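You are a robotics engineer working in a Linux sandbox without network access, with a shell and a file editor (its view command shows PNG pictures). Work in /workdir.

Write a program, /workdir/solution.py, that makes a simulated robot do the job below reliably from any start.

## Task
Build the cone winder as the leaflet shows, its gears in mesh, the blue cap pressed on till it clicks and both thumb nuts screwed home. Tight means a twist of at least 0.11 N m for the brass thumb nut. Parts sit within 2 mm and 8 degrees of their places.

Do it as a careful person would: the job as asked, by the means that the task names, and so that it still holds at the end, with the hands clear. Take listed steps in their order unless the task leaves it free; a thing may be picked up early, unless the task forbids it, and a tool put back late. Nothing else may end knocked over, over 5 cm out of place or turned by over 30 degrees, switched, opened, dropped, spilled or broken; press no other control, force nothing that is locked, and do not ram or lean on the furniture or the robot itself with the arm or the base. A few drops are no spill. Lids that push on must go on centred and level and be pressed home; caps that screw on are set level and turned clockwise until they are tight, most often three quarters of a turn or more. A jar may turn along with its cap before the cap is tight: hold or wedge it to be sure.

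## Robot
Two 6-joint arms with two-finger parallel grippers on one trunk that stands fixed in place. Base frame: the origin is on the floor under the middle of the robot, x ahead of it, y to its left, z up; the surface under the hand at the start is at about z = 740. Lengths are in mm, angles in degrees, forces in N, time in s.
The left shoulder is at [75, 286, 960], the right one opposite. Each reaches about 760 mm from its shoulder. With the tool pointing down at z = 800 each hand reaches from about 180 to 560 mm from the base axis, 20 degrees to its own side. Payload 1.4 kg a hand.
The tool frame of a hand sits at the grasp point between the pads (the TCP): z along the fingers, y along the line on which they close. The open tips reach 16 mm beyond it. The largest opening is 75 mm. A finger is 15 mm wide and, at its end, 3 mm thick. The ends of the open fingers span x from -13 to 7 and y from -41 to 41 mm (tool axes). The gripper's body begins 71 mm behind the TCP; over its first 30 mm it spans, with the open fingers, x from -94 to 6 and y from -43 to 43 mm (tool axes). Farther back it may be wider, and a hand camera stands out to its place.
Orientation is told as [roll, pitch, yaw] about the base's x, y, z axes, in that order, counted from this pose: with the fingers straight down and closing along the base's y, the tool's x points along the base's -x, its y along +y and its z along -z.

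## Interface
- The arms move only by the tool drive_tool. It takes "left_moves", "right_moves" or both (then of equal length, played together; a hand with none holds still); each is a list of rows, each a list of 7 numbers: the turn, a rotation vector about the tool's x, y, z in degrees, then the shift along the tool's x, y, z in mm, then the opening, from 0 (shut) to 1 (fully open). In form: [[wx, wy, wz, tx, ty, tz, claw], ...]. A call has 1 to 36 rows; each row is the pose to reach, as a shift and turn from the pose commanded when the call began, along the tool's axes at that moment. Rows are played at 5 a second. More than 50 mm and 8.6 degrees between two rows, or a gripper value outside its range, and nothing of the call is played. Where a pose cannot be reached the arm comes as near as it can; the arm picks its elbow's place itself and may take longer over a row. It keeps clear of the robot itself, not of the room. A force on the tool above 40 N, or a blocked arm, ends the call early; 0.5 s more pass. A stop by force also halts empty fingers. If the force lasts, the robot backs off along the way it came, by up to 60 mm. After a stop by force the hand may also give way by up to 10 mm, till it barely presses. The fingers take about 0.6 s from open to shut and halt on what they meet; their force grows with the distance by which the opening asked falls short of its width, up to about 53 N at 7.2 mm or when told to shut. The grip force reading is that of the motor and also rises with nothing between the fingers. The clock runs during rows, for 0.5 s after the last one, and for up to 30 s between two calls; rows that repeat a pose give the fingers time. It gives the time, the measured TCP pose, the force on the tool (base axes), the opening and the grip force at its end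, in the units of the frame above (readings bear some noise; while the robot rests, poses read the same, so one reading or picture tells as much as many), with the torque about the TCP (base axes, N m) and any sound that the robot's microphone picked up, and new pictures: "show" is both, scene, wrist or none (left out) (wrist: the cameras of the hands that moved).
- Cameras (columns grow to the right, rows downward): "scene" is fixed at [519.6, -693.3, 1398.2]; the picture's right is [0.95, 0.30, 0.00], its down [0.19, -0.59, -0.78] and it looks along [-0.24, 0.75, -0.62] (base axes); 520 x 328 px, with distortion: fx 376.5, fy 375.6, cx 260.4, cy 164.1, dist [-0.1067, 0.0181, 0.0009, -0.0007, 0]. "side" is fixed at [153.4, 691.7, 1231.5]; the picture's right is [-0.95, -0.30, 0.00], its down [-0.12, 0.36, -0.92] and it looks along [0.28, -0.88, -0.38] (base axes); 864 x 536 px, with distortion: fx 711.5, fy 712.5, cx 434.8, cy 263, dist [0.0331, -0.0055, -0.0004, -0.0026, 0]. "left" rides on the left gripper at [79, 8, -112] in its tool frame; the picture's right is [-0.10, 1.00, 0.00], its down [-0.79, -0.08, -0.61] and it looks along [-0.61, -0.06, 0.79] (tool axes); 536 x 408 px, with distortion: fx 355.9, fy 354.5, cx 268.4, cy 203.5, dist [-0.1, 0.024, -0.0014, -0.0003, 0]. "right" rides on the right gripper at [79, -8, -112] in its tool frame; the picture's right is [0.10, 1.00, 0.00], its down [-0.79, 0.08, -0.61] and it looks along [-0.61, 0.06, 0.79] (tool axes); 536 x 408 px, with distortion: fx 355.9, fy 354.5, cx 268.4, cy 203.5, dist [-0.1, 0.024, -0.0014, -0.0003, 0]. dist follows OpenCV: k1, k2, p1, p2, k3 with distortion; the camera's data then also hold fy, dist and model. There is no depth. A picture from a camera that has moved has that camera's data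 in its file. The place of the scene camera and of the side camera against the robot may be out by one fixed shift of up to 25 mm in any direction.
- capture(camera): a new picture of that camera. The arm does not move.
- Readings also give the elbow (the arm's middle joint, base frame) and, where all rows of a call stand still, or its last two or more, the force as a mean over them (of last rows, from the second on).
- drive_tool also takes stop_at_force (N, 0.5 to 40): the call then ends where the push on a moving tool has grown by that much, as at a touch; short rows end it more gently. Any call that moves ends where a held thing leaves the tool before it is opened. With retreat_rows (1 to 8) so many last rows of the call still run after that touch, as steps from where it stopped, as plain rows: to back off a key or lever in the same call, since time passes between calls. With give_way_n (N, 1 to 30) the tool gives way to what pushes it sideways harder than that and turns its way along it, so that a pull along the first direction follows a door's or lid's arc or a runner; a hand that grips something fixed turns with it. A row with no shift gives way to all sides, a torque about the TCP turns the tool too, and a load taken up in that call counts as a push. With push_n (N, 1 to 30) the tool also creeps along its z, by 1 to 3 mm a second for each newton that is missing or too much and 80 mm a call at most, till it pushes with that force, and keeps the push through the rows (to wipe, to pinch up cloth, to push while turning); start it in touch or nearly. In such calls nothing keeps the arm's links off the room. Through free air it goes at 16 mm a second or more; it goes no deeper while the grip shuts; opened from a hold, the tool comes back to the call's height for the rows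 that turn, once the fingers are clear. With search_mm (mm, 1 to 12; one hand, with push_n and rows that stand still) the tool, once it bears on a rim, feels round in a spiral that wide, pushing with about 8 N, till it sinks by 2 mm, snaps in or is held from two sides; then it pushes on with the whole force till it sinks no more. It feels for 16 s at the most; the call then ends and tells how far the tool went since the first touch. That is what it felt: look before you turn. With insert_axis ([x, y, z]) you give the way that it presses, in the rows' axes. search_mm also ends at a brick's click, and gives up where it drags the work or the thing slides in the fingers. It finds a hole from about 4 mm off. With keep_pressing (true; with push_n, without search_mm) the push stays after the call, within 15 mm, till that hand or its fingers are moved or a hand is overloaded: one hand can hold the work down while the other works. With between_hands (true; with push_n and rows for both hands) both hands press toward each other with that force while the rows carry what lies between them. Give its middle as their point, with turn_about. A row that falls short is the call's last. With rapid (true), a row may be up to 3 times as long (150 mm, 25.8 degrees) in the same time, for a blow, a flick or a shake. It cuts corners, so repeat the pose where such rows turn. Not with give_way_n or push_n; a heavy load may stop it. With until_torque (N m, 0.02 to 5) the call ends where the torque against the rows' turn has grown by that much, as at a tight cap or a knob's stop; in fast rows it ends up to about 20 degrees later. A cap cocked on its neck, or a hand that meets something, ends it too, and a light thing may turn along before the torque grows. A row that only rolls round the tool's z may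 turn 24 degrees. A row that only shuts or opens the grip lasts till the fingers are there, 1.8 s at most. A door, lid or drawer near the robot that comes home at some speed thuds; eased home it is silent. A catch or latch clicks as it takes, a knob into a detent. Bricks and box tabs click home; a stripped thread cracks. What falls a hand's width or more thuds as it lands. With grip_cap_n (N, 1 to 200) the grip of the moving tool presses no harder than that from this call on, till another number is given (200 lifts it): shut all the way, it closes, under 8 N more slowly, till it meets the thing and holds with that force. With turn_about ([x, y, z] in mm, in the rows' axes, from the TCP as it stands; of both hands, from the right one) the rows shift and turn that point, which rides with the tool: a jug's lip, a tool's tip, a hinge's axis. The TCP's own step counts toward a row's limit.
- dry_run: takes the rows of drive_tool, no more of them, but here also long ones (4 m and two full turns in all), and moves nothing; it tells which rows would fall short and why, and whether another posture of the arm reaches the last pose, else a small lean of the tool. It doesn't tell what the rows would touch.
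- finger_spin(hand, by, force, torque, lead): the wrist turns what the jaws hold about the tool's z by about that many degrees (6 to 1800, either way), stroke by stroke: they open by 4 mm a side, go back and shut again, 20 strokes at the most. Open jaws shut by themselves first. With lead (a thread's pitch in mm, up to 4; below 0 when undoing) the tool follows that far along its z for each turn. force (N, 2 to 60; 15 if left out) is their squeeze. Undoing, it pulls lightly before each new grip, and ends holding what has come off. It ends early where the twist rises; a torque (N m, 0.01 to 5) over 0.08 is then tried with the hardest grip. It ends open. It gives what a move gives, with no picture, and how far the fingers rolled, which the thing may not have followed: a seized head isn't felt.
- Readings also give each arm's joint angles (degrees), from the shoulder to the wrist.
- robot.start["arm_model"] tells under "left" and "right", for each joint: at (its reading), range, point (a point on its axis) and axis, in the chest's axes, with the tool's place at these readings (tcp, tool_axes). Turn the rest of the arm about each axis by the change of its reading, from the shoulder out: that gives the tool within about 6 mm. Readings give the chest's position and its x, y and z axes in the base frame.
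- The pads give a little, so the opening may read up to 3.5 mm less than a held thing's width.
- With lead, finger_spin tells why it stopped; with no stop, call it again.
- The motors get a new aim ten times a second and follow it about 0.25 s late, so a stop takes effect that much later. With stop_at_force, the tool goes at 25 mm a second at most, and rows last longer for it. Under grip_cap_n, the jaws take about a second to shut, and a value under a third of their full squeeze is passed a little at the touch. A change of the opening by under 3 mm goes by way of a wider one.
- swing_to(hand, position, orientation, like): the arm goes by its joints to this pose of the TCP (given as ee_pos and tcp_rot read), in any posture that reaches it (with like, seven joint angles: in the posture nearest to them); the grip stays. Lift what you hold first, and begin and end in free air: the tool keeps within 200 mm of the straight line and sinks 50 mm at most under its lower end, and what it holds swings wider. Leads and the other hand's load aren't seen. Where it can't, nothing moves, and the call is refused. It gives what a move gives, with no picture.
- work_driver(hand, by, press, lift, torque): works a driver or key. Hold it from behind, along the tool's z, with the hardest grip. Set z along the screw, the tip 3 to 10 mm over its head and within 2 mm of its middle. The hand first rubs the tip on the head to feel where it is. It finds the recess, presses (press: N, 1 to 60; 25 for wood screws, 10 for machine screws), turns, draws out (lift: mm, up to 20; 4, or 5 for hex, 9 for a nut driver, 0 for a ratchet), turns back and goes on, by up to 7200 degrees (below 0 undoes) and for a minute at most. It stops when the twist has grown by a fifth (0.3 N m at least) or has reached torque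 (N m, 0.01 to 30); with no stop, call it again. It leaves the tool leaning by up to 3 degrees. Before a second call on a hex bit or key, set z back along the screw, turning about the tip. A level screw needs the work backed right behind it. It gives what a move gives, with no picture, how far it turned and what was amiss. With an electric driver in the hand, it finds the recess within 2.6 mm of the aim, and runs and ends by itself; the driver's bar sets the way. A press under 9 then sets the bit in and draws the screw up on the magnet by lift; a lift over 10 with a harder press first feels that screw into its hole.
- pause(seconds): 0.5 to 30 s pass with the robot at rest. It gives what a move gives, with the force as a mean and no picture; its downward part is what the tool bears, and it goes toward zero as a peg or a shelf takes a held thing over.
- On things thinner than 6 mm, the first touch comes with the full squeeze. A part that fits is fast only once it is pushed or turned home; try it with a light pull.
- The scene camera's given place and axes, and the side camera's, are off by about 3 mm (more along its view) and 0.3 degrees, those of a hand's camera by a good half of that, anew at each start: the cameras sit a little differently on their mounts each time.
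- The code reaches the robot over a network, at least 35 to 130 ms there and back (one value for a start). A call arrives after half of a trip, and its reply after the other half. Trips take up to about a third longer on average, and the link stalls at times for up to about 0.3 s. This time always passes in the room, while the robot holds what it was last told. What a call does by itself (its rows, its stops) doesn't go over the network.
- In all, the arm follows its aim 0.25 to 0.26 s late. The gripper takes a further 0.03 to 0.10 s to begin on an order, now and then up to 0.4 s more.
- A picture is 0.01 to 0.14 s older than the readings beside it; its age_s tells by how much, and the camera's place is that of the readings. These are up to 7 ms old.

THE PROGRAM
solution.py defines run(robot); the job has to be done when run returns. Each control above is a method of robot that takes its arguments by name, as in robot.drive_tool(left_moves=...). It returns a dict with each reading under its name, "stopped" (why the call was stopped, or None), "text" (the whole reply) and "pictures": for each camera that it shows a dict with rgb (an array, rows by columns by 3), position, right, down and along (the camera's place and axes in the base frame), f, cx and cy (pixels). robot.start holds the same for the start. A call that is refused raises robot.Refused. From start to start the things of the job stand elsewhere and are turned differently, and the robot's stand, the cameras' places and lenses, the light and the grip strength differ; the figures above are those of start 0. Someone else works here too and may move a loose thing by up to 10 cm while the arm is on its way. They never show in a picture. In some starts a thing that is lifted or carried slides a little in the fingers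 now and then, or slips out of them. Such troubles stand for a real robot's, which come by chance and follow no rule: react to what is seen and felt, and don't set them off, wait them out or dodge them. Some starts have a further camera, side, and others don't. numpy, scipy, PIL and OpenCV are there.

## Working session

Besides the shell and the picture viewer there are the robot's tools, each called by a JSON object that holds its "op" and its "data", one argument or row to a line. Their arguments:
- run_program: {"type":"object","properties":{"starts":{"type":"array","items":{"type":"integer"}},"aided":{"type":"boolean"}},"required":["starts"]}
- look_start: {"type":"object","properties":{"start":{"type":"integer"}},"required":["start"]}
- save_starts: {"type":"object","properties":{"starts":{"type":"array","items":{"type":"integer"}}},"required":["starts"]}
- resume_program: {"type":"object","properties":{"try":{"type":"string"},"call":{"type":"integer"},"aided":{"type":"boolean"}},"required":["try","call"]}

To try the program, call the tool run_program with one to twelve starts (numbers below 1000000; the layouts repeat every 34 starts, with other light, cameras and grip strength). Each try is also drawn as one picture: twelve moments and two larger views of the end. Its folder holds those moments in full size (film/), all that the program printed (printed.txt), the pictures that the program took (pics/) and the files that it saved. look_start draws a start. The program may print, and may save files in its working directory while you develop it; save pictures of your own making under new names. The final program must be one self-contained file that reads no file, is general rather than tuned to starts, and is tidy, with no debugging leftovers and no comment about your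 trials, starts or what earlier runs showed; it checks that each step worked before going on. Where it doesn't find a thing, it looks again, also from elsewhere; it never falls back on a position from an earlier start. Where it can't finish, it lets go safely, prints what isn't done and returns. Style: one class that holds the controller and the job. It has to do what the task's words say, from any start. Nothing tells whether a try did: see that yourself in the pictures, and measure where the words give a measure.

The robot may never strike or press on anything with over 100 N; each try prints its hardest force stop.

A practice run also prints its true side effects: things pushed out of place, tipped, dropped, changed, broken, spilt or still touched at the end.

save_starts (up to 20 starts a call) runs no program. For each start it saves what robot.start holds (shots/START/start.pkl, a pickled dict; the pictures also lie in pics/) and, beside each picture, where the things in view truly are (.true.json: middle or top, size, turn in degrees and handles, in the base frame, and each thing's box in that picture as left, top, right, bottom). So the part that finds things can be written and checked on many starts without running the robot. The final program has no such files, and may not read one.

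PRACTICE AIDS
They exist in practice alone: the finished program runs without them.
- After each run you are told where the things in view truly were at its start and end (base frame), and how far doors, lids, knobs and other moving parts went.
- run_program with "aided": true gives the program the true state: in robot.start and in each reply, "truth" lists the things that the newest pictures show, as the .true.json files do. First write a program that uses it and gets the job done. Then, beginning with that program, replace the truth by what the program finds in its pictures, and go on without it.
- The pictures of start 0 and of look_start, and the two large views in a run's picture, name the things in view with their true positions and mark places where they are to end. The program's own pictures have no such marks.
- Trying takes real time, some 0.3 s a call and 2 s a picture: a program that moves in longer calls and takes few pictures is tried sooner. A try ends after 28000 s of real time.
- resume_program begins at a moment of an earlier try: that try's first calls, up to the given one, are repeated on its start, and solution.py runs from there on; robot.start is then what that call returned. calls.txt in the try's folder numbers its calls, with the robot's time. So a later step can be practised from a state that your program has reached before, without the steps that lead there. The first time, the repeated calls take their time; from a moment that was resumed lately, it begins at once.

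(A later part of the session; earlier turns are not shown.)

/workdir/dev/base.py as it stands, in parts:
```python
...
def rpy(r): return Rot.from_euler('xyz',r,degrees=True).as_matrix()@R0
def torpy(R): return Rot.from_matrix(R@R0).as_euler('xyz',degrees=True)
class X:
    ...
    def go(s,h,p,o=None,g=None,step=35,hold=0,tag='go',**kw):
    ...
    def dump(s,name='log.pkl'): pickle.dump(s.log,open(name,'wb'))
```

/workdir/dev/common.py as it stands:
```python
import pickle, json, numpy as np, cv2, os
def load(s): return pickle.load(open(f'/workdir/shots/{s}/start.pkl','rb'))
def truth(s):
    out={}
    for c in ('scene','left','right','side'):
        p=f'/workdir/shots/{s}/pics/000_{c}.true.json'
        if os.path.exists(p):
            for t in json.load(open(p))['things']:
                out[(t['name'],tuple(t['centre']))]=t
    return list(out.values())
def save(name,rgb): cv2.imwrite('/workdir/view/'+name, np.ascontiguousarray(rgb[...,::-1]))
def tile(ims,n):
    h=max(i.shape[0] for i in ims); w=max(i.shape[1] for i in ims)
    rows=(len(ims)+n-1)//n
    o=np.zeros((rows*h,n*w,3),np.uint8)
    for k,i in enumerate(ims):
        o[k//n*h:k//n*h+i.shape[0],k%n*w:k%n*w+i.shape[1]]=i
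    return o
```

```bash
cd /workdir; ls -R runs/003_start0 | head -80; cut -c1-900 runs/003_start0/printed.txt | head -90; cat runs/003_start0/calls.txt | cut -c1-200 | head -30
```

```text
runs/003_start0:
calls.txt
film
film.png
log.pkl
pics
printed.txt
solution.py

runs/003_start0/film:
00_0s.png
01_0s.png
02_6s.png
03_6s.png
04_11s.png
05_11s.png
06_17s.png
07_17s.png
08_23s.png
09_23s.png
10_28s.png
11_28s.png

runs/003_start0/pics:
000_left.json
000_left.png
000_right.json
000_right.png
000_scene.json
000_scene.png
000_side.json
000_side.png
002_right.json
002_right.png
003_right.json
003_right.png
005_right.json
005_right.png
007_right.json
007_right.png
008_right.json
008_right.png
009_right.json
009_right.png
010_right.json
010_right.png
012_right.json
012_right.png
013_right.json
013_right.png
014_right.json
014_right.png
015_right.json
015_right.png
016_right.json
016_right.png
018_right.json
018_right.png
019_right.json
019_right.png
021_right.json
021_right.png
022_right.json
022_right.png
025_left.json
025_left.png
026_left.json
026_left.png
dict_keys(['stopped', 'text', 'time', 'left_ee_pos', 'left_tcp_rot', 'left_force', 'left_moment', 'left_finger_gap', 'left_grip_force', 'left_joint angles', 'left_elbow', 'right_ee_pos', 'right_tcp_rot', 'right_force', 'right_moment', 'right_finger_gap', 'right_grip_force', 'right_joint angles', 'right_elbow', 'chest position', 'chest axes', 'truth', 'pictures', 'arm_model'])
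[{'name': 'large gear wheel', 'centre': [471.0, 161.0, 763.0], 'size': [80.0, 79.0, 46.0], 'yaw': -103.0, 'tilt': 0, 'foot_top_z': [740.0, 785.0]}, {'name': 'brass gear wheel', 'centre': [479.0, -189.0, 749.0], 'size': [49.0, 50.0, 19.0], 'yaw': -75.0, 'tilt': 0, 'foot_top_z': [740.0, 759.0]}, {'name': 'small gear wheel', 'centre': [411.0, -185.0, 762.0], 'size': [34.0, 34.0, 44.0], 'yaw': -79.0, 'tilt': 0, 'foot_top_z': [740.0, 783.0]}, {'name': 'crank handle', 'centre': [365.0, 159.0, 766.0], 'size': [76.0, 27.0, 53.0], 'yaw': -115.0, 'tilt': 0, 'foot_top_z': [740.0, 793.0]}, {'name': 'cone plate', 'centre': [288.0, -140.0, 746.0], 'size': [53.0, 53.0, 12.0], 'yaw': -59.0, 'tilt': 0, 'foot_top_z': [740.0, 752.0]}, {'name': 'winding cone', 'centre': [353.0, -243.0, 770.0], 'size': [40.0, 40.0, 60.0], 'yaw': -81.0, 'tilt': 0, 'foot_top_z': [740.0, 800.0]}, {'name': 'yarn guide', 'centre'
go left cmd [ 280.  330. 1000.] [0. 0. 0.] got [280.2, 330.9, 1001.8] [0.6, -0.3, 0.1] F [-0.8, -1.0, 0.6] gap 74.7 t 2.2 None
time: 2.2
left_ee_pos: [280.2, 330.9, 1001.8]
left_tcp_rot: [0.6, -0.3, 0.1]
left_force: [-0.8, -1.0, 0.6]
left_moment: [0.02, -0.03, 0.03]
left_finger_gap: 74.7
left_grip_force: 0.1
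left_joint angles: [-6.3, -1.6, 0.0, 101.2, 80.0, 90.6, -6.2]
left_elbow: [73.4, 299.4, 1221.7]
right_ee_pos: [274.0, -190.4, 1017.4]
right_tcp_rot: [0.5, -0.1, 0.0]
right_force: [-0.4, 0.6, 0.2]
right_moment: [0.01, -0.01, 0.02]
right_finger_gap: 74.9
right_grip_force: 0.1
right_joint angles: [22.7, 2.0, 0.0, 94.0, 83.7, 89.6, 22.7]
right_elbow: [88.1, -289.0, 1222.7]
left joints allow a turn about the tool's z of: [120.0, -130.0]
chest position: [0.1, -0.1, 960.0]
chest axes: [[1.0, 0.0, 0.0], [0.0, 1.0, 0.0], [0.0, 0.0, 1.0]]
dict_keys(['stopped', 'text', 'time', 'left_ee_pos', 'left_tcp_rot', 'left_force', 'left_moment', 'left_finger_gap', 'left_grip_force', 'left_joint angles', 'left_elbow', 'right_ee_pos', 'right_tcp_rot', 'right_force', 'right_moment', 'right_finger_gap', 'right_grip_force', 'right_joint angles', 'right_elbow', "left joints allow a turn about the tool's z of", 'chest position', 'chest axes', 'truth', 'pictures'])
go right cmd [ 330.  -60. 1000.] [0. 0. 0.] got [328.5, -62.5, 1002.8] [0.5, -0.1, 0.1] F [-2.7, -3.6, -3.0] gap 74.9 t 3.8 None
time: 3.8
left_ee_pos: [280.2, 331.2, 1001.8]
left_tcp_rot: [0.6, -0.3, 0.1]
left_force: [-0.7, -0.5, 0.0]
left_moment: [0.01, -0.02, 0.02]
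left_finger_gap: 74.7
left_grip_force: 0.0
left_joint angles: [-6.3, -1.6, 0.0, 101.2, 80.0, 90.6, -6.2]
left_elbow: [73.4, 299.4, 1221.7]
right_ee_pos: [328.5, -62.5, 1002.8]
right_tcp_rot: [0.5, -0.1, 0.1]
right_force: [-2.7, -3.6, -3.0]
right_moment: [0.02, 0.02, 0.06]
right_finger_gap: 74.9
right_grip_force: 0.0
right_joint angles: [37.1, 27.9, 0.0, 64.5, 87.2, 89.7, 37.0]
right_elbow: [173.2, -209.9, 1194.9]
right joints allow a turn about the tool's z of: [80.0, -10.0]
chest position: [0.1, -0.1, 960.0]
chest axes: [[1.0, 0.0, 0.0], [0.0, 1.0, 0.0], [0.0, 0.0, 1.0]]
taken
dict_keys(['stopped', 'text', 'taken', 'truth', 'pictures'])
{'stopped': None, 'text': 'right hand would fall short: row 1, 2, 3, 4 (row 1: joint 4 at its end (1 is at the shoulder); short by 91.0 mm and 0.0 degrees; no clear posture reaches the last pose from here)', 'right hand would fall short': 'row 1, 2, 3, 4 (row 1: joint 4 at its end (1 is at the shoulder); short by 91.0 mm and 0.0 degrees; no clear posture reaches the last pose from here)', 'truth': [{'name': 'large gear wheel', 'centre': [471.0, 161.0, 763.0], 'size': [80.0, 79.0, 46.0], 'yaw': -103.0, 'tilt': 0, 'foot_top_z': [740.0, 785.0]}, {'name': 'brass gear wheel', 'centre': [479.0, -189.0, 749.0], 'size': [49.0, 50.0, 19.0], 'yaw': -75.0, 'tilt': 0, 'foot_top_z': [740.0, 759.0]}, {'name': 'small gear wheel', 'centre': [411.0, -185.0, 762.0], 'size': [34.0, 34.0, 44.0], 'yaw': -79.0, 'tilt': 0, 'foot_top_z': [740.0, 783.0]}, {'name': 'crank handle', 'centre': [365.0, 159.0, 766.0],
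go right cmd [ 430.  -60. 1000.] [  0. -35.   0.] got [430.4, -59.7, 996.3] [-0.1, -34.2, 0.0] F [2.5, 2.9, 2.1] gap 74.9 t 5.6 None
go right cmd [ 430.   40. 1000.] [  0. -35.   0.] got [431.2, 38.7, 1002.5] [0.4, -35.0, 0.2] F [-4.0, -4.0, -2.2] gap 74.9 t 6.8 None
go right cmd [ 430. -140. 1000.] [  0. -35.   0.] got [430.7, -137.2, 997.9] [-0.5, -34.6, 0.3] F [0.0, 1.0, 0.5] gap 74.9 t 8.6 None
go right cmd [ 430. -140.  920.] [  0. -35.   0.] got [430.3, -138.1, 927.1] [0.2, -35.8, -0.2] F [-0.3, 0.1, 1.7] gap 74.9 t 9.8 None
go right cmd [430. -60. 920.] [  0. -35.   0.] got [429.9, -62.1, 921.4] [0.3, -35.1, 0.2] F [-3.0, -2.8, -1.7] gap 74.9 t 11.0 None
go right cmd [430.  20. 920.] [  0. -35.   0.] got [432.3, 18.5, 923.1] [0.4, -35.0, 0.2] F [-2.5, -5.2, -1.5] gap 74.9 t 12.2 None
go right cmd [430. 100. 920.] [  0. -35.   0.] got [431.0, 97.8, 925.0] [0.6, -35.0, 0.1] F [-3.9, -6.9, -1.8] gap 74.9 t 13.4 None
go right cmd [430. -20. 900.] [0. 0. 0.] got [437.7, -15.5, 898.5] [1.1, -2.5, -0.3] F [0.0, -0.2, -1.0] gap 74.9 t 15.2 None
go right cmd [480. -20. 880.] [0. 0. 0.] got [438.1, -15.9, 898.3] [1.0, -2.5, -0.4] F [-2.2, -2.4, -1.1] gap 74.9 t 16.0 None
go right cmd [430. -80. 880.] [0. 0. 0.] got [379.9, -78.5, 898.6] [-0.5, -0.2, -0.2] F [3.0, 2.5, 0.2] gap 74.9 t 17.2 None
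go right cmd [ 410. -185.  850.] [0. 0. 0.] got [360.4, -186.7, 866.7] [-0.7, 0.0, -0.1] F [2.9, 1.1, 0.7] gap 74.9 t 18.6 None
go right cmd [ 410. -185.  810.] [0. 0. 0.] got [362.9, -185.8, 831.7] [-0.3, -1.2, -0.2] F [0.2, 0.5, 1.2] gap 74.9 t 19.6 None
go right cmd [ 410. -185.  870.] [0. 0. 0.] got [357.6, -187.2, 881.4] [-0.7, 0.3, -0.1] F [-2.3, -1.1, -0.8] gap 74.9 t 20.6 None
go right cmd [ 288. -140.  850.] [0. 0. 0.] got [240.9, -140.1, 867.6] [-0.5, 0.0, 0.0] F [1.7, 1.7, -0.5] gap 74.9 t 22.0 None
go right cmd [ 288. -140.  790.] [0. 0. 0.] got [240.6, -138.7, 811.8] [0.2, -1.0, 0.0] F [-0.6, 0.1, 1.3] gap 74.9 t 23.0 None
go right cmd [ 288. -140.  900.] [0. 0. 0.] got [233.8, -143.5, 914.4] [-0.7, 0.3, 0.1] F [0.5, 0.1, -1.7] gap 74.9 t 24.4 None
go left cmd [365. 159. 850.] [0. 0. 0.] got [362.9, 163.9, 852.6] [0.3, 0.1, -0.1] F [-3.8, 1.4, 0.3] gap 74.7 t 26.4 None
go left cmd [471. 161. 830.] [0. 0. 0.] got [471.2, 160.7, 833.9] [0.1, -0.5, 0.0] F [-6.1, 1.3, -0.3] gap 74.7 t 27.8 None
1 2.2 s drive_tool
2 3.8 s drive_tool
3 3.9 s capture
4 4.0 s dry_run
5 5.6 s drive_tool
6 6.8 s drive_tool
7 8.6 s drive_tool
8 9.8 s drive_tool
9 11.0 s drive_tool
10 12.2 s drive_tool
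11 13.4 s drive_tool
12 15.2 s drive_tool
13 16.0 s drive_tool
14 17.2 s drive_tool
15 18.6 s drive_tool
16 19.6 s drive_tool
17 20.6 s drive_tool
18 22.0 s drive_tool
19 23.0 s drive_tool
20 24.4 s drive_tool
21 26.4 s drive_tool
22 27.8 s drive_tool
```

```bash
cd /workdir/dev; python3 -c "
from common import *
L=pickle.load(open('../runs/003_start0/log.pkl','rb'))
ims=[list(r['pictures'].values())[0]['rgb'][::-1,::-1] for t,c,r in L if r['pictures']]
print(len(ims))
save('a.png',tile(ims[2:11],3)); save('b.png',tile(ims[11:],3))
"
```

```text
18
```

View /workdir/view/a.png

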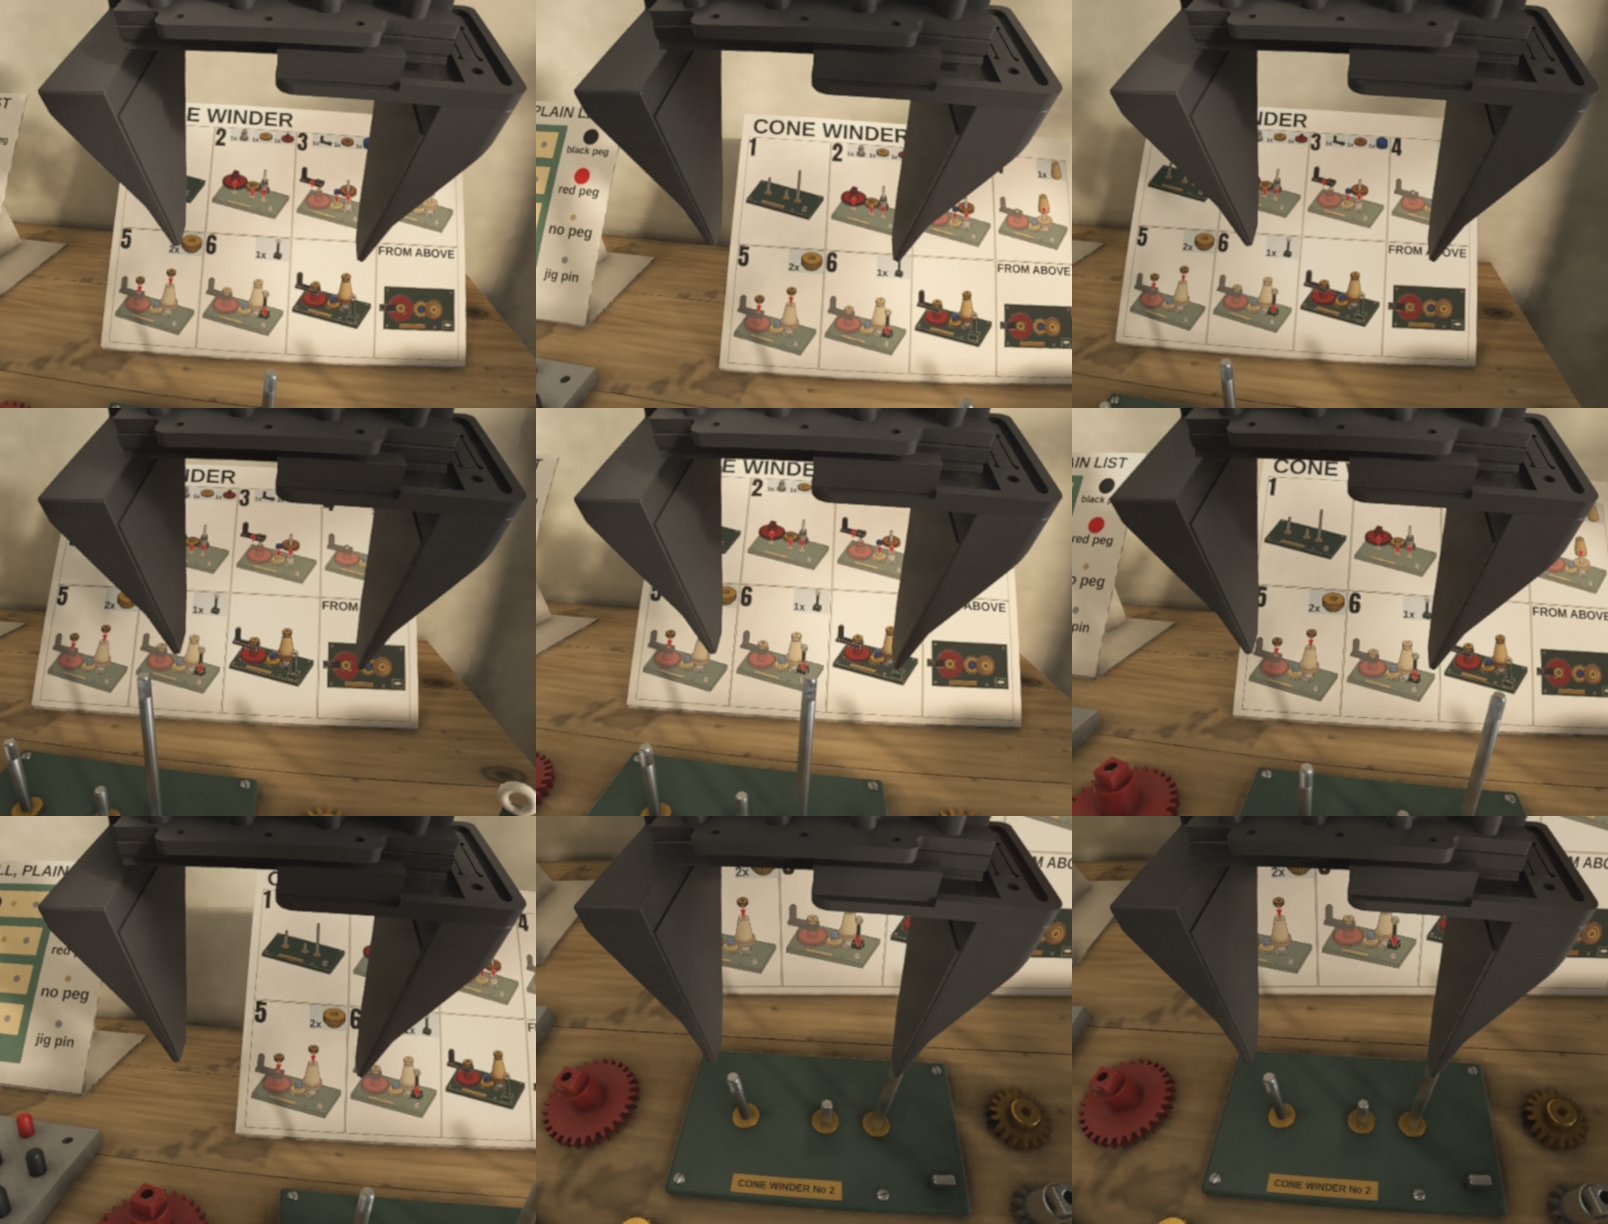

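View /workdir/view/b.png

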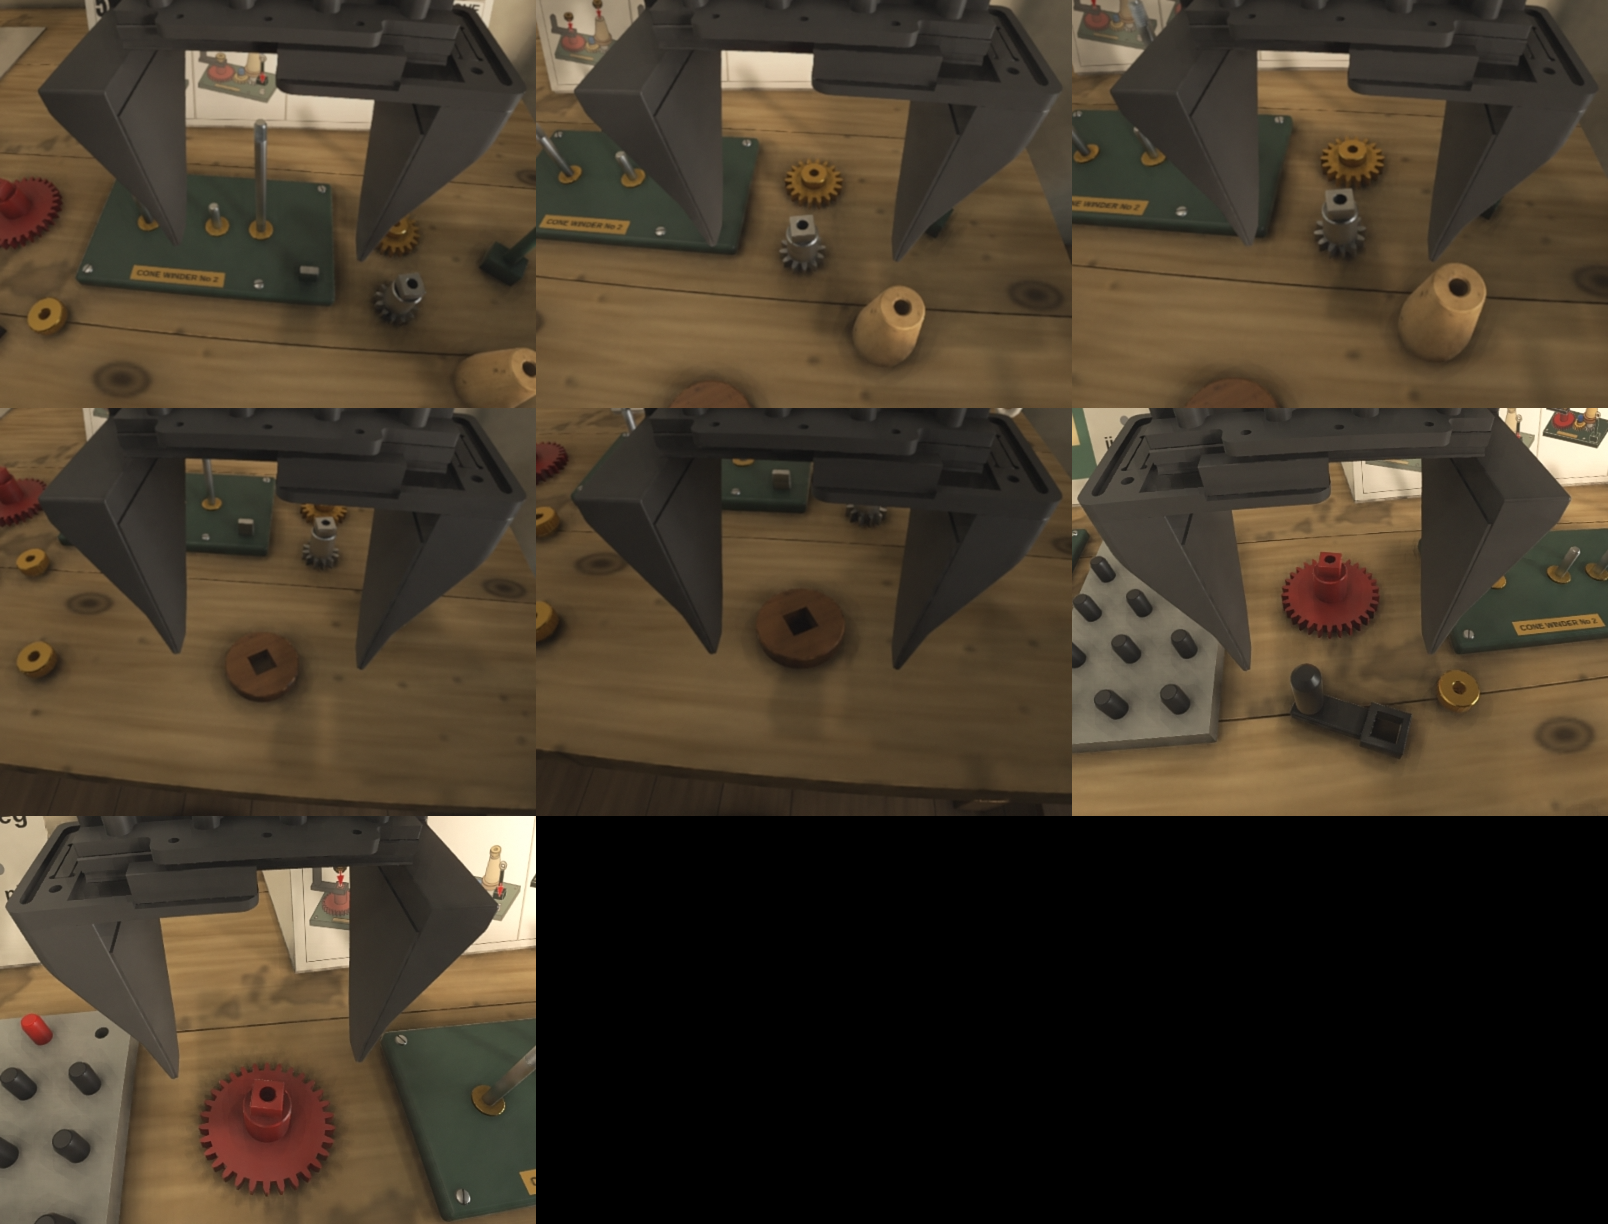

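```bash
cd /workdir/dev; cat > kin.py <<'E'
from common import *
from base import *
class Kin:
    def __init__(s,start,h):
        m=start['arm_model'][h]; k=[0,1,3,4,5,6]
        s.at=np.array(m['at'])[k]; s.rng=np.array(m['range'])[k]; s.pt=np.array(m['point'])[k]; s.ax=np.array(m['axis'])[k]
        s.ax/=np.linalg.norm(s.ax,axis=1)[:,None]
        s.tcp=np.array(m['tcp']); s.T=np.array(m['tool_axes']).T
        s.c=np.array(start['chest position']); s.C=np.array(start['chest axes']).T
    def fk(s,q):
        R=s.C.copy(); t=s.c.copy(); P=[];A=[]
        for i in range(6):
            p=R@s.pt[i]+t; a=R@s.ax[i]; P.append(p);A.append(a)
            D=cv2.Rodrigues(a*np.radians(q[i]-s.at[i]))[0]
            R=D@R; t=D@(t-p)+p
        p=R@s.tcp+t
        J=np.array([np.r_[np.cross(a,p-pp),a] for pp,a in zip(P,A)]).T
        return p,R@s.T,J
    def ik(s,p,R,q=None):
        q=s.at.copy() if q is None else q.copy()
        for it in range(60):
            pp,RR,J=s.fk(q)
            e=np.r_[p-pp,200*cv2.Rodrigues(R@RR.T)[0].ravel()]
            if np.linalg.norm(e)<0.01: return q
            J[3:]*=200
            dq=np.degrees(np.linalg.solve(J.T@J+10*np.eye(6),J.T@e))
            q+=dq*min(1,15/np.abs(dq).max())
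        return None
E
python3 -c "
from kin import *
d=load(0); K=Kin(d,'right')
L=pickle.load(open('../runs/003_start0/log.pkl','rb'))
for t,c,r in L:
    if 'right_ee_pos' in r:
        q=np.array(r['right_joint angles'])[[0,1,3,4,5,6]]; p,R,J=K.fk(q); print(q,(p-r['right_ee_pos']).round(1),(torpy(R)-r['right_tcp_rot']).round(2))
for pit in (0,-5,-10,-20):
  for z in (750,780,810,840,870,900,950):
    out=[]
    for r in range(200,640,40):
        q=K.ik(np.array([60+r,-300,z]),rpy([0,pit,0]))
        out.append('  - ' if q is None else '%4.0f'%q[3])
    print(pit,z,' '.join(out))
print(list(range(200,640,40)))
"
```

```text
[22.7  2.  94.  83.7 89.6 22.7] [ 0.2 -0.5  0.1] [-0.02 -0.01 -0.02]
[37.1 27.9 64.5 87.2 89.7 37. ] [ 0.1 -0.4 -0.2] [-0.03 -0.03 -0.02]
[ 37.5  19.5  80.9  51.3 110.   32.4] [ 0.1 -0.2 -0.2] [ 0.07  0.04 -0.  ]
[ 47.3  38.   51.4  64.7 114.5  41.2] [-0.2  0.1  0.1] [ 0.08 -0.05  0.01]
[ 27.7   9.2  94.1  45.4 105.6  23.1] [ 0.  -0.2 -0.4] [-0.04 -0.    0.05]
[ 27.6  10.1 109.8  27.5 105.6  23.1] [ 0.1 -0.3 -0.3] [-0.    0.04  0.03]
[ 37.4  19.8  98.1  32.7 110.1  31.7] [-0.1 -0.1 -0.5] [-0.09  0.01  0.09]
[ 45.4  32.5  78.5  42.4 113.7  39.4] [-0.1 -0.3  0.1] [ 0.04 -0.03 -0.04]
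[ 51.8  50.2  47.9  58.  116.4  45.8] [ 0.1 -0.6 -0.3] [-0.12 -0.02  0.04]
[34.2 60.9 31.  85.5 90.5 34.4] [-0.3 -0.1 -0.2] [-0.05  0.08  0.05]
[34.1 60.9 30.9 85.5 90.5 34.4] [ 0.1 -0.2  0.4] [ 0.11 -0.    0.04]
[31.5 36.4 75.1 68.6 90.6 31.7] [ 0.4 -0.4 -0.6] [-0.07 -0.02 -0.02]
[ 18.5  24.4 101.1  54.7  90.6  18.7] [-0.1 -0.  -0. ] [ 0.06  0.01 -0.12]
[ 18.5  27.1 105.7  46.2  90.6  18.7] [-0.2 -0.1 -0.3] [ 0.05  0.07 -0.02]
[18.5 23.  99.6 57.9 90.6 18.6] [ 0.2 -0.5  0.1] [-0.03 -0.01 -0.02]
[ 35.7   6.9 123.7  49.7  90.4  35.7] [-0.4 -0.3  0.3] [-0.01  0.02 -0.02]
[ 35.9  13.3 131.   34.8  90.4  36. ] [-0.1 -0.4  0.2] [-0.    0.04 -0.13]
[ 35.9   1.8 117.9  60.9  90.4  35.8] [ 0.3 -0.4  0.1] [ 0.02 -0.04 -0.02]
[ 35.9   1.8 117.9  60.9  90.4  35.8] [ 0.4 -0.4  0. ] [ 0.02 -0.04 -0.02]
[ 36.    1.8 117.8  60.9  90.4  35.8] [0.5 0.1 0.3] [ 0.07 -0.12  0.08]
0 750   17   22   26   32   38   45   54   67   -    -    - 
0 780   25   29   33   37   43   50   58   72   -    -    - 
0 810   34   36   39   43   48   55   63   79   -    -    - 
0 840   42   43   46   49   54   60   68   -    -    -    - 
0 870   49   50   52   55   60   66   75   -    -    -    - 
0 900   57   57   59   62   66   72   82   -    -    -    - 
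0 950   69   69   70   72   77   83   -    -    -    -    - 
-5 750   11   15   19   24   30   36   44   54   -    -    - 
-5 780   20   23   26   30   35   41   49   59   -    -    - 
-5 810   29   30   33   36   41   47   54   64   -    -    - 
-5 840   37   38   40   43   47   52   59   70   -    -    - 
-5 870   45   45   47   49   53   58   65   78   -    -    - 
-5 900   53   53   53   56   59   64   71   -    -    -    - 
-5 950   65   64   65   66   70   75   85   -    -    -    - 
-10 750    4    8   12   17   22   28   35   44   57   -    - 
-10 780   14   16   19   23   28   33   40   48   62   -    - 
-10 810   24   25   27   30   34   39   45   53   68   -    - 
-10 840   33   33   34   36   40   44   50   59   -    -    - 
-10 870   42   40   41   43   46   50   56   65   -    -    - 
-10 900   49   48   48   49   52   56   62   72   -    -    - 
-10 950   62   60   60   61   63   67   74   -    -    -    - 
-20 750  -10   -7   -3    1    6   11   17   24   32   45   - 
-20 780    3    3    5    8   12   17   22   29   37   50   - 
-20 810   14   13   14   16   19   23   28   34   42   56   - 
-20 840   25   22   22   23   25   29   33   39   47   64   - 
-20 870   34   31   30   30   32   35   39   45   53   -    - 
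-20 900   42   39   37   37   39   41   45   51   60   -    - 
-20 950   54   51   49   49   50   52   56   63   77   -    - 
[200, 240, 280, 320, 360, 400, 440, 480, 520, 560, 600]
```

View /workdir/runs/003_start0/film.png

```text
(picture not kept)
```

```bash
cd /workdir/dev; python3 -c "
from common import *
L=pickle.load(open('../runs/003_start0/log.pkl','rb'))
ims=[list(r['pictures'].values())[0]['rgb'][::-1,::-1] for t,c,r in L if r['pictures']]
save('a.png',np.vstack([cv2.resize(ims[6][200:310,100:480],None,fx=4,fy=4,interpolation=cv2.INTER_CUBIC),cv2.resize(ims[6][70:180,100:480],None,fx=4,fy=4,interpolation=cv2.INTER_CUBIC)]))
"
```

```text
(no output)
```

View /workdir/view/a.png

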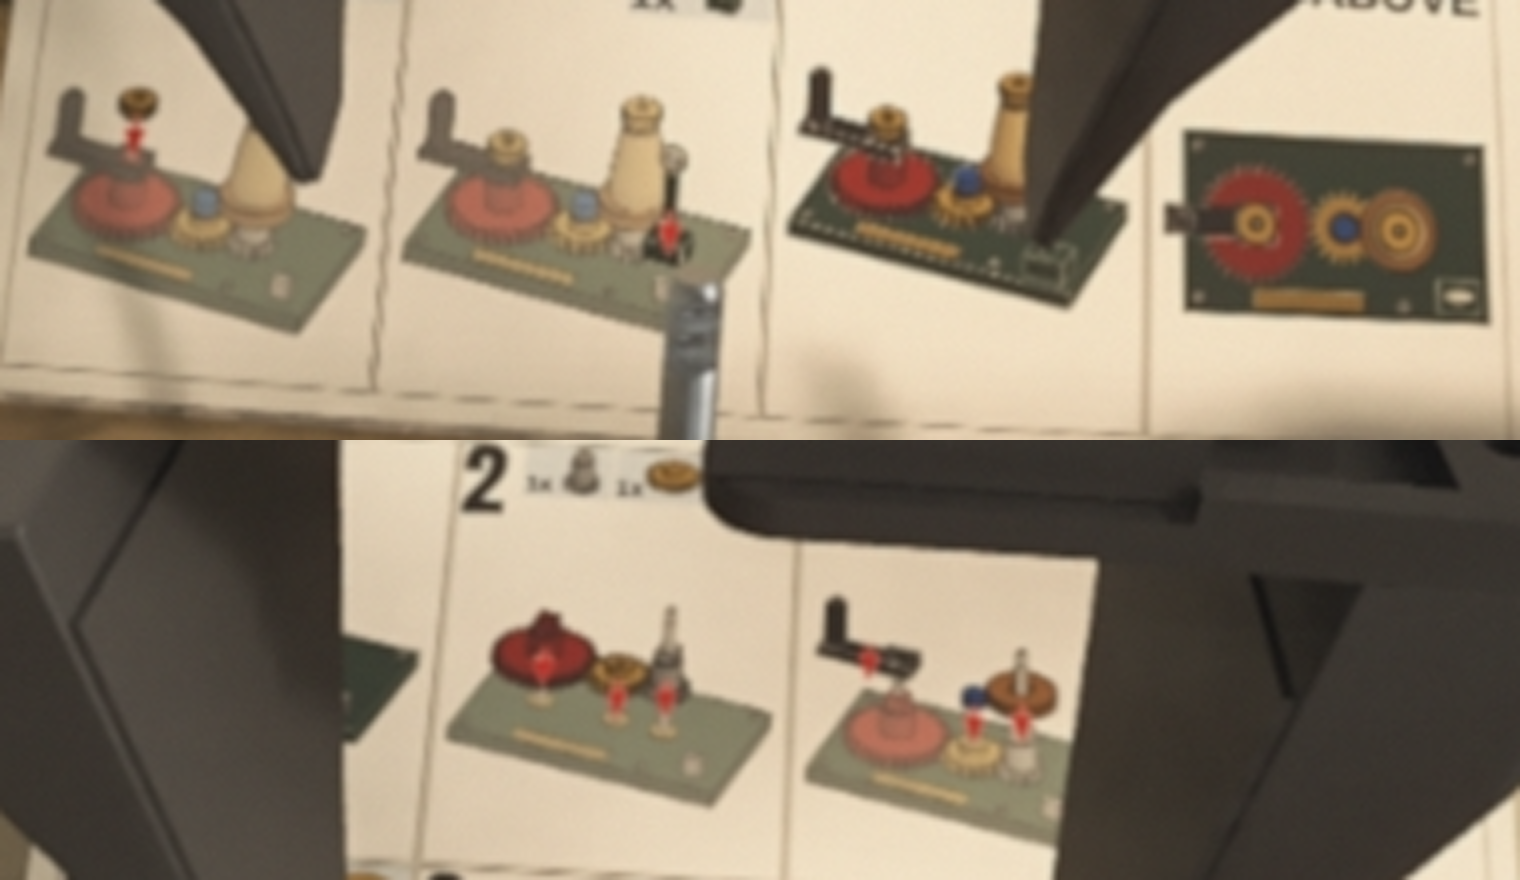

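```bash
cd /workdir/dev; cat >> common.py <<'E'
def camR(p): return np.array([p['right'],p['down'],p['along']])
def proj(p,X,R=None,t=None):
    R=camR(p) if R is None else R; t=p['position'] if t is None else t
    c=(np.asarray(X,float)-t)@R.T
    x=c[...,0]/c[...,2]; y=c[...,1]/c[...,2]; k1,k2,p1,p2,k3=p['dist']; r2=x*x+y*y; d=1+k1*r2+k2*r2*r2
    xd=x*d+2*p1*x*y+p2*(r2+2*x*x); yd=y*d+p1*(r2+2*y*y)+2*p2*x*y
    return np.stack([p['f']*xd+p['cx'],p['fy']*yd+p['cy']],-1)
def topview(p,x0,x1,y0,y1,z,s,R=None,t=None):
    xs=np.arange(x1,x0,-s); ys=np.arange(y1,y0,-s)
    Y,X=np.meshgrid(ys,xs); uv=proj(p,np.stack([X,Y,np.full_like(X,z,dtype=float)],-1),R,t).astype(np.float32)
    return cv2.remap(p['rgb'],uv[...,0],uv[...,1],cv2.INTER_CUBIC)
E
python3 -c "
from common import *
ims=[]
for s in range(34):
    d=load(s); im=topview(d['pictures']['scene'],200,760,-420,320,745,2.8)
    for x in range(200,760,100): cv2.line(im,(0,int((760-x)/2.8)),(8,int((760-x)/2.8)),(255,255,255))
    for y in (300,-300):
        for r,c in ((475,(255,0,0)),(560,(255,255,0))): cv2.circle(im,(int((320-y)/2.8),int((760-60)/2.8)),int(r/2.8),c,1)
    cv2.putText(im,str(s),(10,20),0,0.6,(255,255,255),2); ims.append(im)
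save('a.png',tile(ims,6))
"
```

```text
(no output)
```

View /workdir/view/a.png

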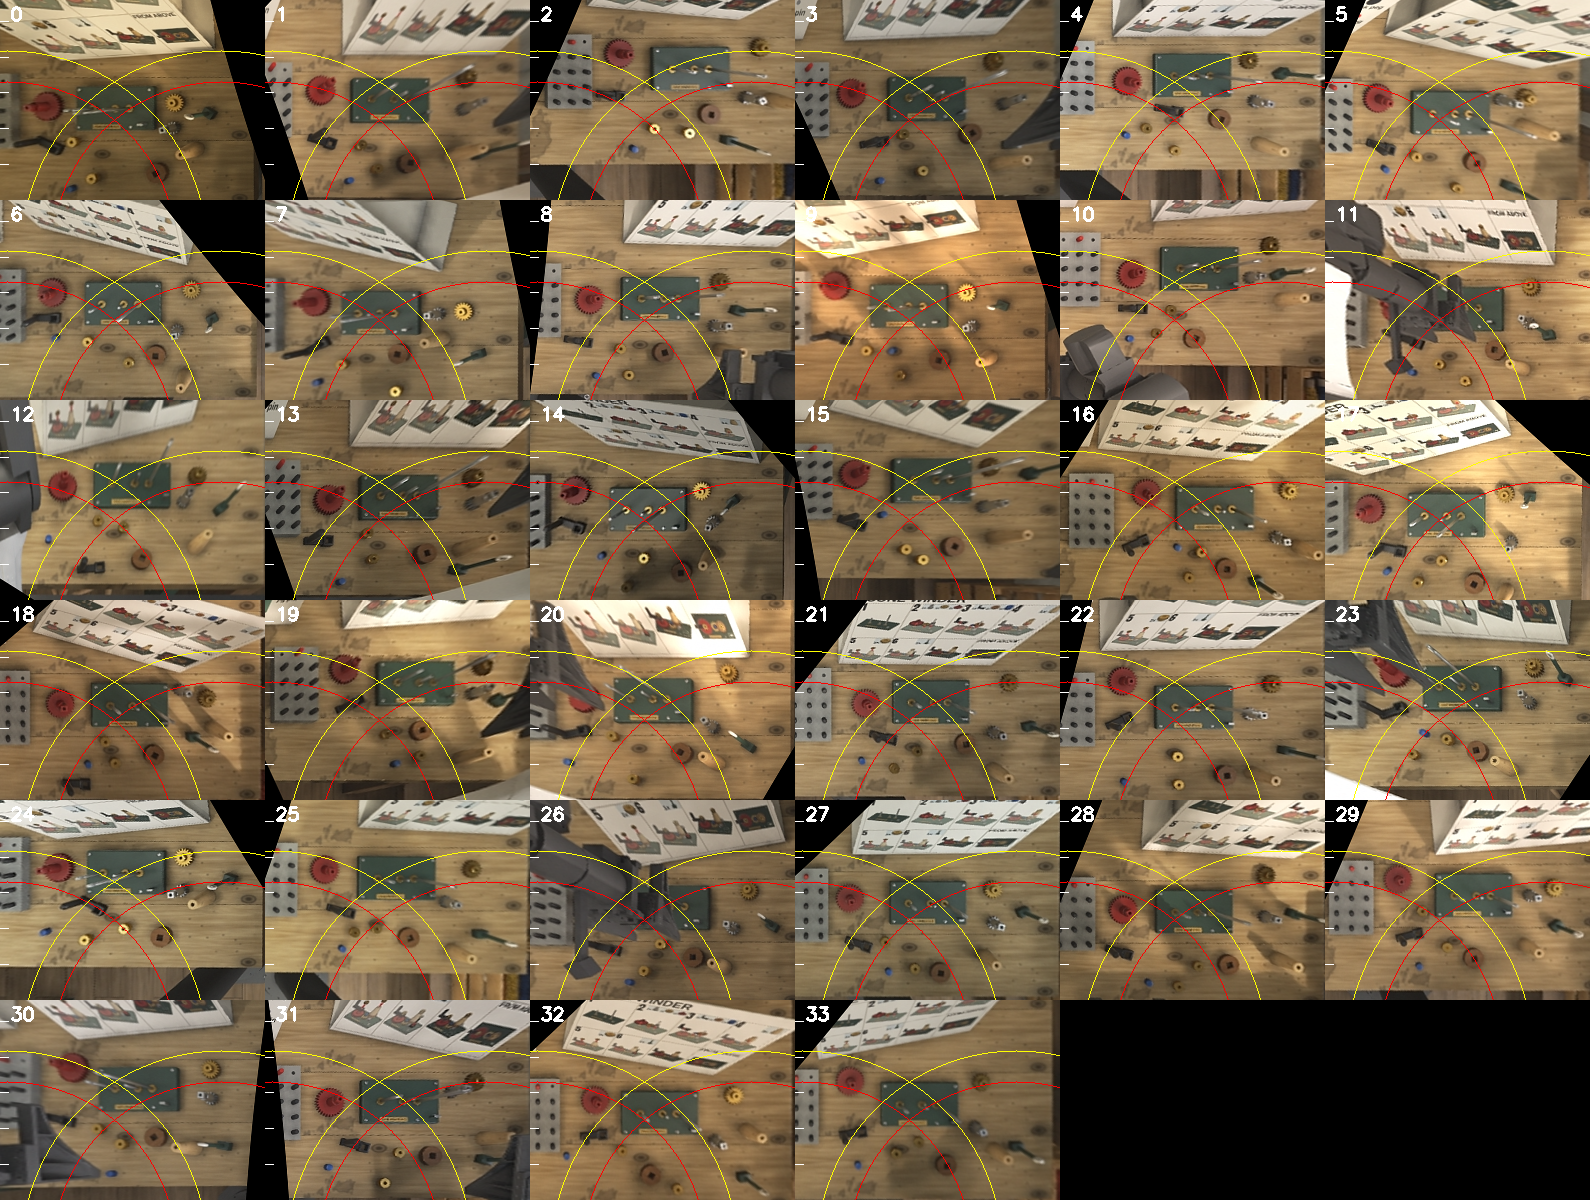

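```bash
cd /workdir; cat dev/base.py > solution.py; cat >> solution.py <<'E'
def run(robot):
    x=X(robot)
    x.go('left',[280,330,1000],[0,0,0])
    x.go('right',[400,-200,920],[0,-20,20])
    # friction tests
    p=np.array([400,-200,880.]); x.go('right',p,[0,-20,20])
    for ax in range(3):
        for st in [1]*8+[-1]*14+[1]*6:
            p=p.copy(); p[ax]+=st
            x.go('right',p,tag='f%d'%ax)
    for k in range(3): x.go('right',p,hold=10,tag='hold')
    o=np.array([0,-20,20.])
    for ax in range(3):
        for st in [.5]*5+[-.5]*10+[.5]*5:
            o=o.copy(); o[ax]+=st
            x.go('right',p,o,tag='r%d'%ax)
    # views
    for P,O in [([400,-30,900],[0,0,0]),([400,-30,900],[0,0,30]),([420,-60,900],[0,-10,45]),([440,-40,900],[0,-20,0]),([460,-20,900],[0,-15,-20]),([460,-20,900],[0,-10,20]),
                ([490,-20,900],[0,-20,30]),([520,-20,900],[0,-25,30]),([450,-100,900],[0,-10,60]),([440,-120,900],[0,-5,80]),([430,-110,830],[0,-10,10]),([420,-110,800],[0,-15,10]),([400,-60,820],[0,-25,0]),([400,-20,800],[0,-25,0]),([400,-20,830],[0,-35,30]),([380,-80,850],[0,-40,20]),([380,-80,950],[0,-10,20])]:
        x.go('right',P,O,show='wrist',hold=1,tag='view')
    x.go('right',[280,-330,980],[0,0,0])
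    x.go('left',[380,80,950],[0,0,0])
    for P,O in [([400,30,900],[0,0,0]),([400,30,900],[0,0,-30]),([420,20,900],[0,-10,-45]),([440,0,900],[0,-20,0]),([460,0,900],[0,-20,20]),([460,0,900],[0,-15,-20]),
                ([490,0,900],[0,-25,-30]),([440,50,860],[0,-5,-70]),([420,30,830],[0,-10,-10]),([400,20,800],[0,-25,-20]),([400,-20,830],[0,-35,-30]),([380,80,950],[0,-10,-20])]:
        x.go('left',P,O,show='wrist',hold=1,tag='view')
    x.dump()
E
```

```text
(no output)
```

{"op": "run_program", "data": {
  "starts": [0]
}}

```text
start 0: the program ran to its end; ended at 182 s after 181 calls; force stops 0; side effects: none; picture: runs/004_start0/film.png
truly, at the start (base frame, mm): large gear wheel middle [471.0, 161.0, 763.0], turned -103.0 degrees; brass gear wheel middle [479.0, -189.0, 749.0], turned -75.0 degrees; small gear wheel middle [411.0, -185.0, 762.0], turned -79.0 degrees; crank handle middle [365.0, 159.0, 766.0], turned -115.0 degrees; cone plate middle [288.0, -140.0, 746.0], turned -59.0 degrees; winding cone middle [353.0, -243.0, 770.0], turned -81.0 degrees; yarn guide middle [451.0, -284.0, 787.0], turned -124.0 degrees; brass thumb nut middle [374.0, 85.0, 747.0], turned -90.0 degrees; brass thumb nut middle [275.0, 32.0, 747.0], turned -57.0 degrees; blue cap middle [246.0, 96.0, 747.0], turned -71.0 degrees; black peg middle [380.0, 265.0, 761.0], turned -90.0 degrees; black peg middle [420.0, 265.0, 761.0], turned -90.0 degrees; black peg middle [380.0, 305.0, 761.0], turned -90.0 degrees; black peg middle [460.0, 265.0, 761.0], turned -90.0 degrees; black peg middle [420.0, 305.0, 761.0], turned -90.0 degrees; black peg middle [380.0, 345.0, 761.0], turned -90.0 degrees
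truly, at the end (base frame, mm): large gear wheel middle [471.0, 161.0, 763.0], turned -103.0 degrees; brass gear wheel middle [479.0, -189.0, 749.0], turned -75.0 degrees; small gear wheel middle [411.0, -185.0, 762.0], turned -79.0 degrees; crank handle middle [365.0, 159.0, 766.0], turned -115.0 degrees; cone plate middle [288.0, -140.0, 746.0], turned -59.0 degrees; winding cone middle [353.0, -243.0, 770.0], turned -81.0 degrees; yarn guide middle [451.0, -284.0, 787.0], turned -124.0 degrees; brass thumb nut middle [374.0, 85.0, 747.0], turned -90.0 degrees; brass thumb nut middle [275.0, 32.0, 747.0], turned -57.0 degrees; blue cap middle [246.0, 96.0, 747.0], turned -71.0 degrees; black peg middle [380.0, 265.0, 761.0], turned -90.0 degrees; black peg middle [420.0, 265.0, 761.0], turned -90.0 degrees; black peg middle [460.0, 265.0, 761.0], turned -90.0 degrees; black peg middle [500.0, 265.0, 761.0], turned -90.0 degrees; black peg middle [380.0, 305.0, 761.0], turned -90.0 degrees; black peg middle [420.0, 305.0, 761.0], turned -90.0 degrees
 -25.   0.] got [400.5, -60.4, 817.8] [-0.3, -24.4, 0.4] F [2.5, 0.4, -0.7] gap 74.9 t 150.2 None
view right cmd [400. -20. 800.] [  0. -25.   0.] got [400.2, -21.0, 802.6] [0.4, -25.2, 0.1] F [-2.1, -2.4, 0.4] gap 74.9 t 151.4 None
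view right cmd [400. -20. 830.] [  0. -35.  30.] got [399.8, -18.6, 827.1] [-0.4, -34.6, 29.9] F [2.3, 2.2, -1.0] gap 74.9 t 153.2 None
view right cmd [380. -80. 850.] [  0. -40.  20.] got [379.0, -77.7, 848.4] [0.0, -39.3, 20.9] F [2.9, 1.3, -1.0] gap 74.9 t 154.4 None
view right cmd [380. -80. 950.] [  0. -10.  20.] got [378.1, -80.4, 950.8] [-0.3, -10.4, 20.5] F [-3.3, -2.1, -1.4] gap 74.9 t 156.2 None
go right cmd [ 280. -330.  980.] [0. 0. 0.] got [283.7, -331.2, 981.4] [-0.3, -0.3, 0.2] F [1.5, 0.2, 1.3] gap 74.9 t 158.4 None
go left cmd [380.  80. 950.] [0. 0. 0.] got [379.0, 82.7, 949.2] [-0.2, -0.3, -0.1] F [-3.7, 2.7, -2.5] gap 74.7 t 160.6 None
view left cmd [400.  30. 900.] [0. 0. 0.] got [397.5, 33.9, 900.8] [0.0, 0.2, -0.1] F [-2.9, 2.6, -0.6] gap 74.7 t 162.0 None
view left cmd [400.  30. 900.] [  0.   0. -30.] got [400.5, 31.2, 902.7] [-0.1, -0.4, -29.3] F [-6.0, 4.7, -1.7] gap 74.7 t 163.8 None
view left cmd [420.  20. 900.] [  0. -10. -45.] got [422.1, 22.5, 895.9] [0.2, -9.4, -44.4] F [4.0, -2.0, 1.4] gap 74.7 t 165.2 None
view left cmd [440.   0. 900.] [  0. -20.   0.] got [439.4, 3.0, 895.7] [0.4, -19.0, -0.6] F [1.8, -1.2, 0.2] gap 74.7 t 167.4 None
view left cmd [460.   0. 900.] [  0. -20.  20.] got [456.2, -2.4, 902.8] [-0.5, -19.8, 19.3] F [-4.7, 3.4, -1.7] gap 74.7 t 168.8 None
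view left cmd [460.   0. 900.] [  0. -15. -20.] got [459.9, -0.3, 903.9] [0.4, -15.5, -19.9] F [0.2, -0.6, 1.2] gap 74.7 t 171.0 None
view left cmd [490.   0. 900.] [  0. -25. -30.] got [489.4, -0.1, 893.3] [0.4, -24.3, -29.9] F [0.8, -0.1, 0.6] gap 74.7 t 172.4 None
view left cmd [440.  50. 860.] [  0.  -5. -70.] got [444.6, 49.2, 868.0] [1.1, -6.2, -69.3] F [1.9, -2.0, 0.6] gap 74.7 t 174.6 None
view left cmd [420.  30. 830.] [  0. -10. -10.] got [419.2, 32.2, 824.7] [0.0, -8.9, -10.1] F [2.9, -2.3, -0.3] gap 74.7 t 177.2 None
view left cmd [400.  20. 800.] [  0. -25. -20.] got [399.6, 21.5, 795.0] [-0.6, -24.0, -19.3] F [2.8, -2.7, -1.2] gap 74.7 t 178.6 None
view left cmd [400. -20. 830.] [  0. -35. -30.] got [400.6, -17.9, 823.2] [-0.2, -33.7, -29.1] F [2.2, -2.4, -1.4] gap 74.7 t 180.0 None
view left cmd [380.  80. 950.] [  0. -10. -20.] got [377.5, 82.5, 948.2] [0.4, -9.5, -20.4] F [-1.9, 0.4, -2.2] gap 74.7 t 181.8 None
```

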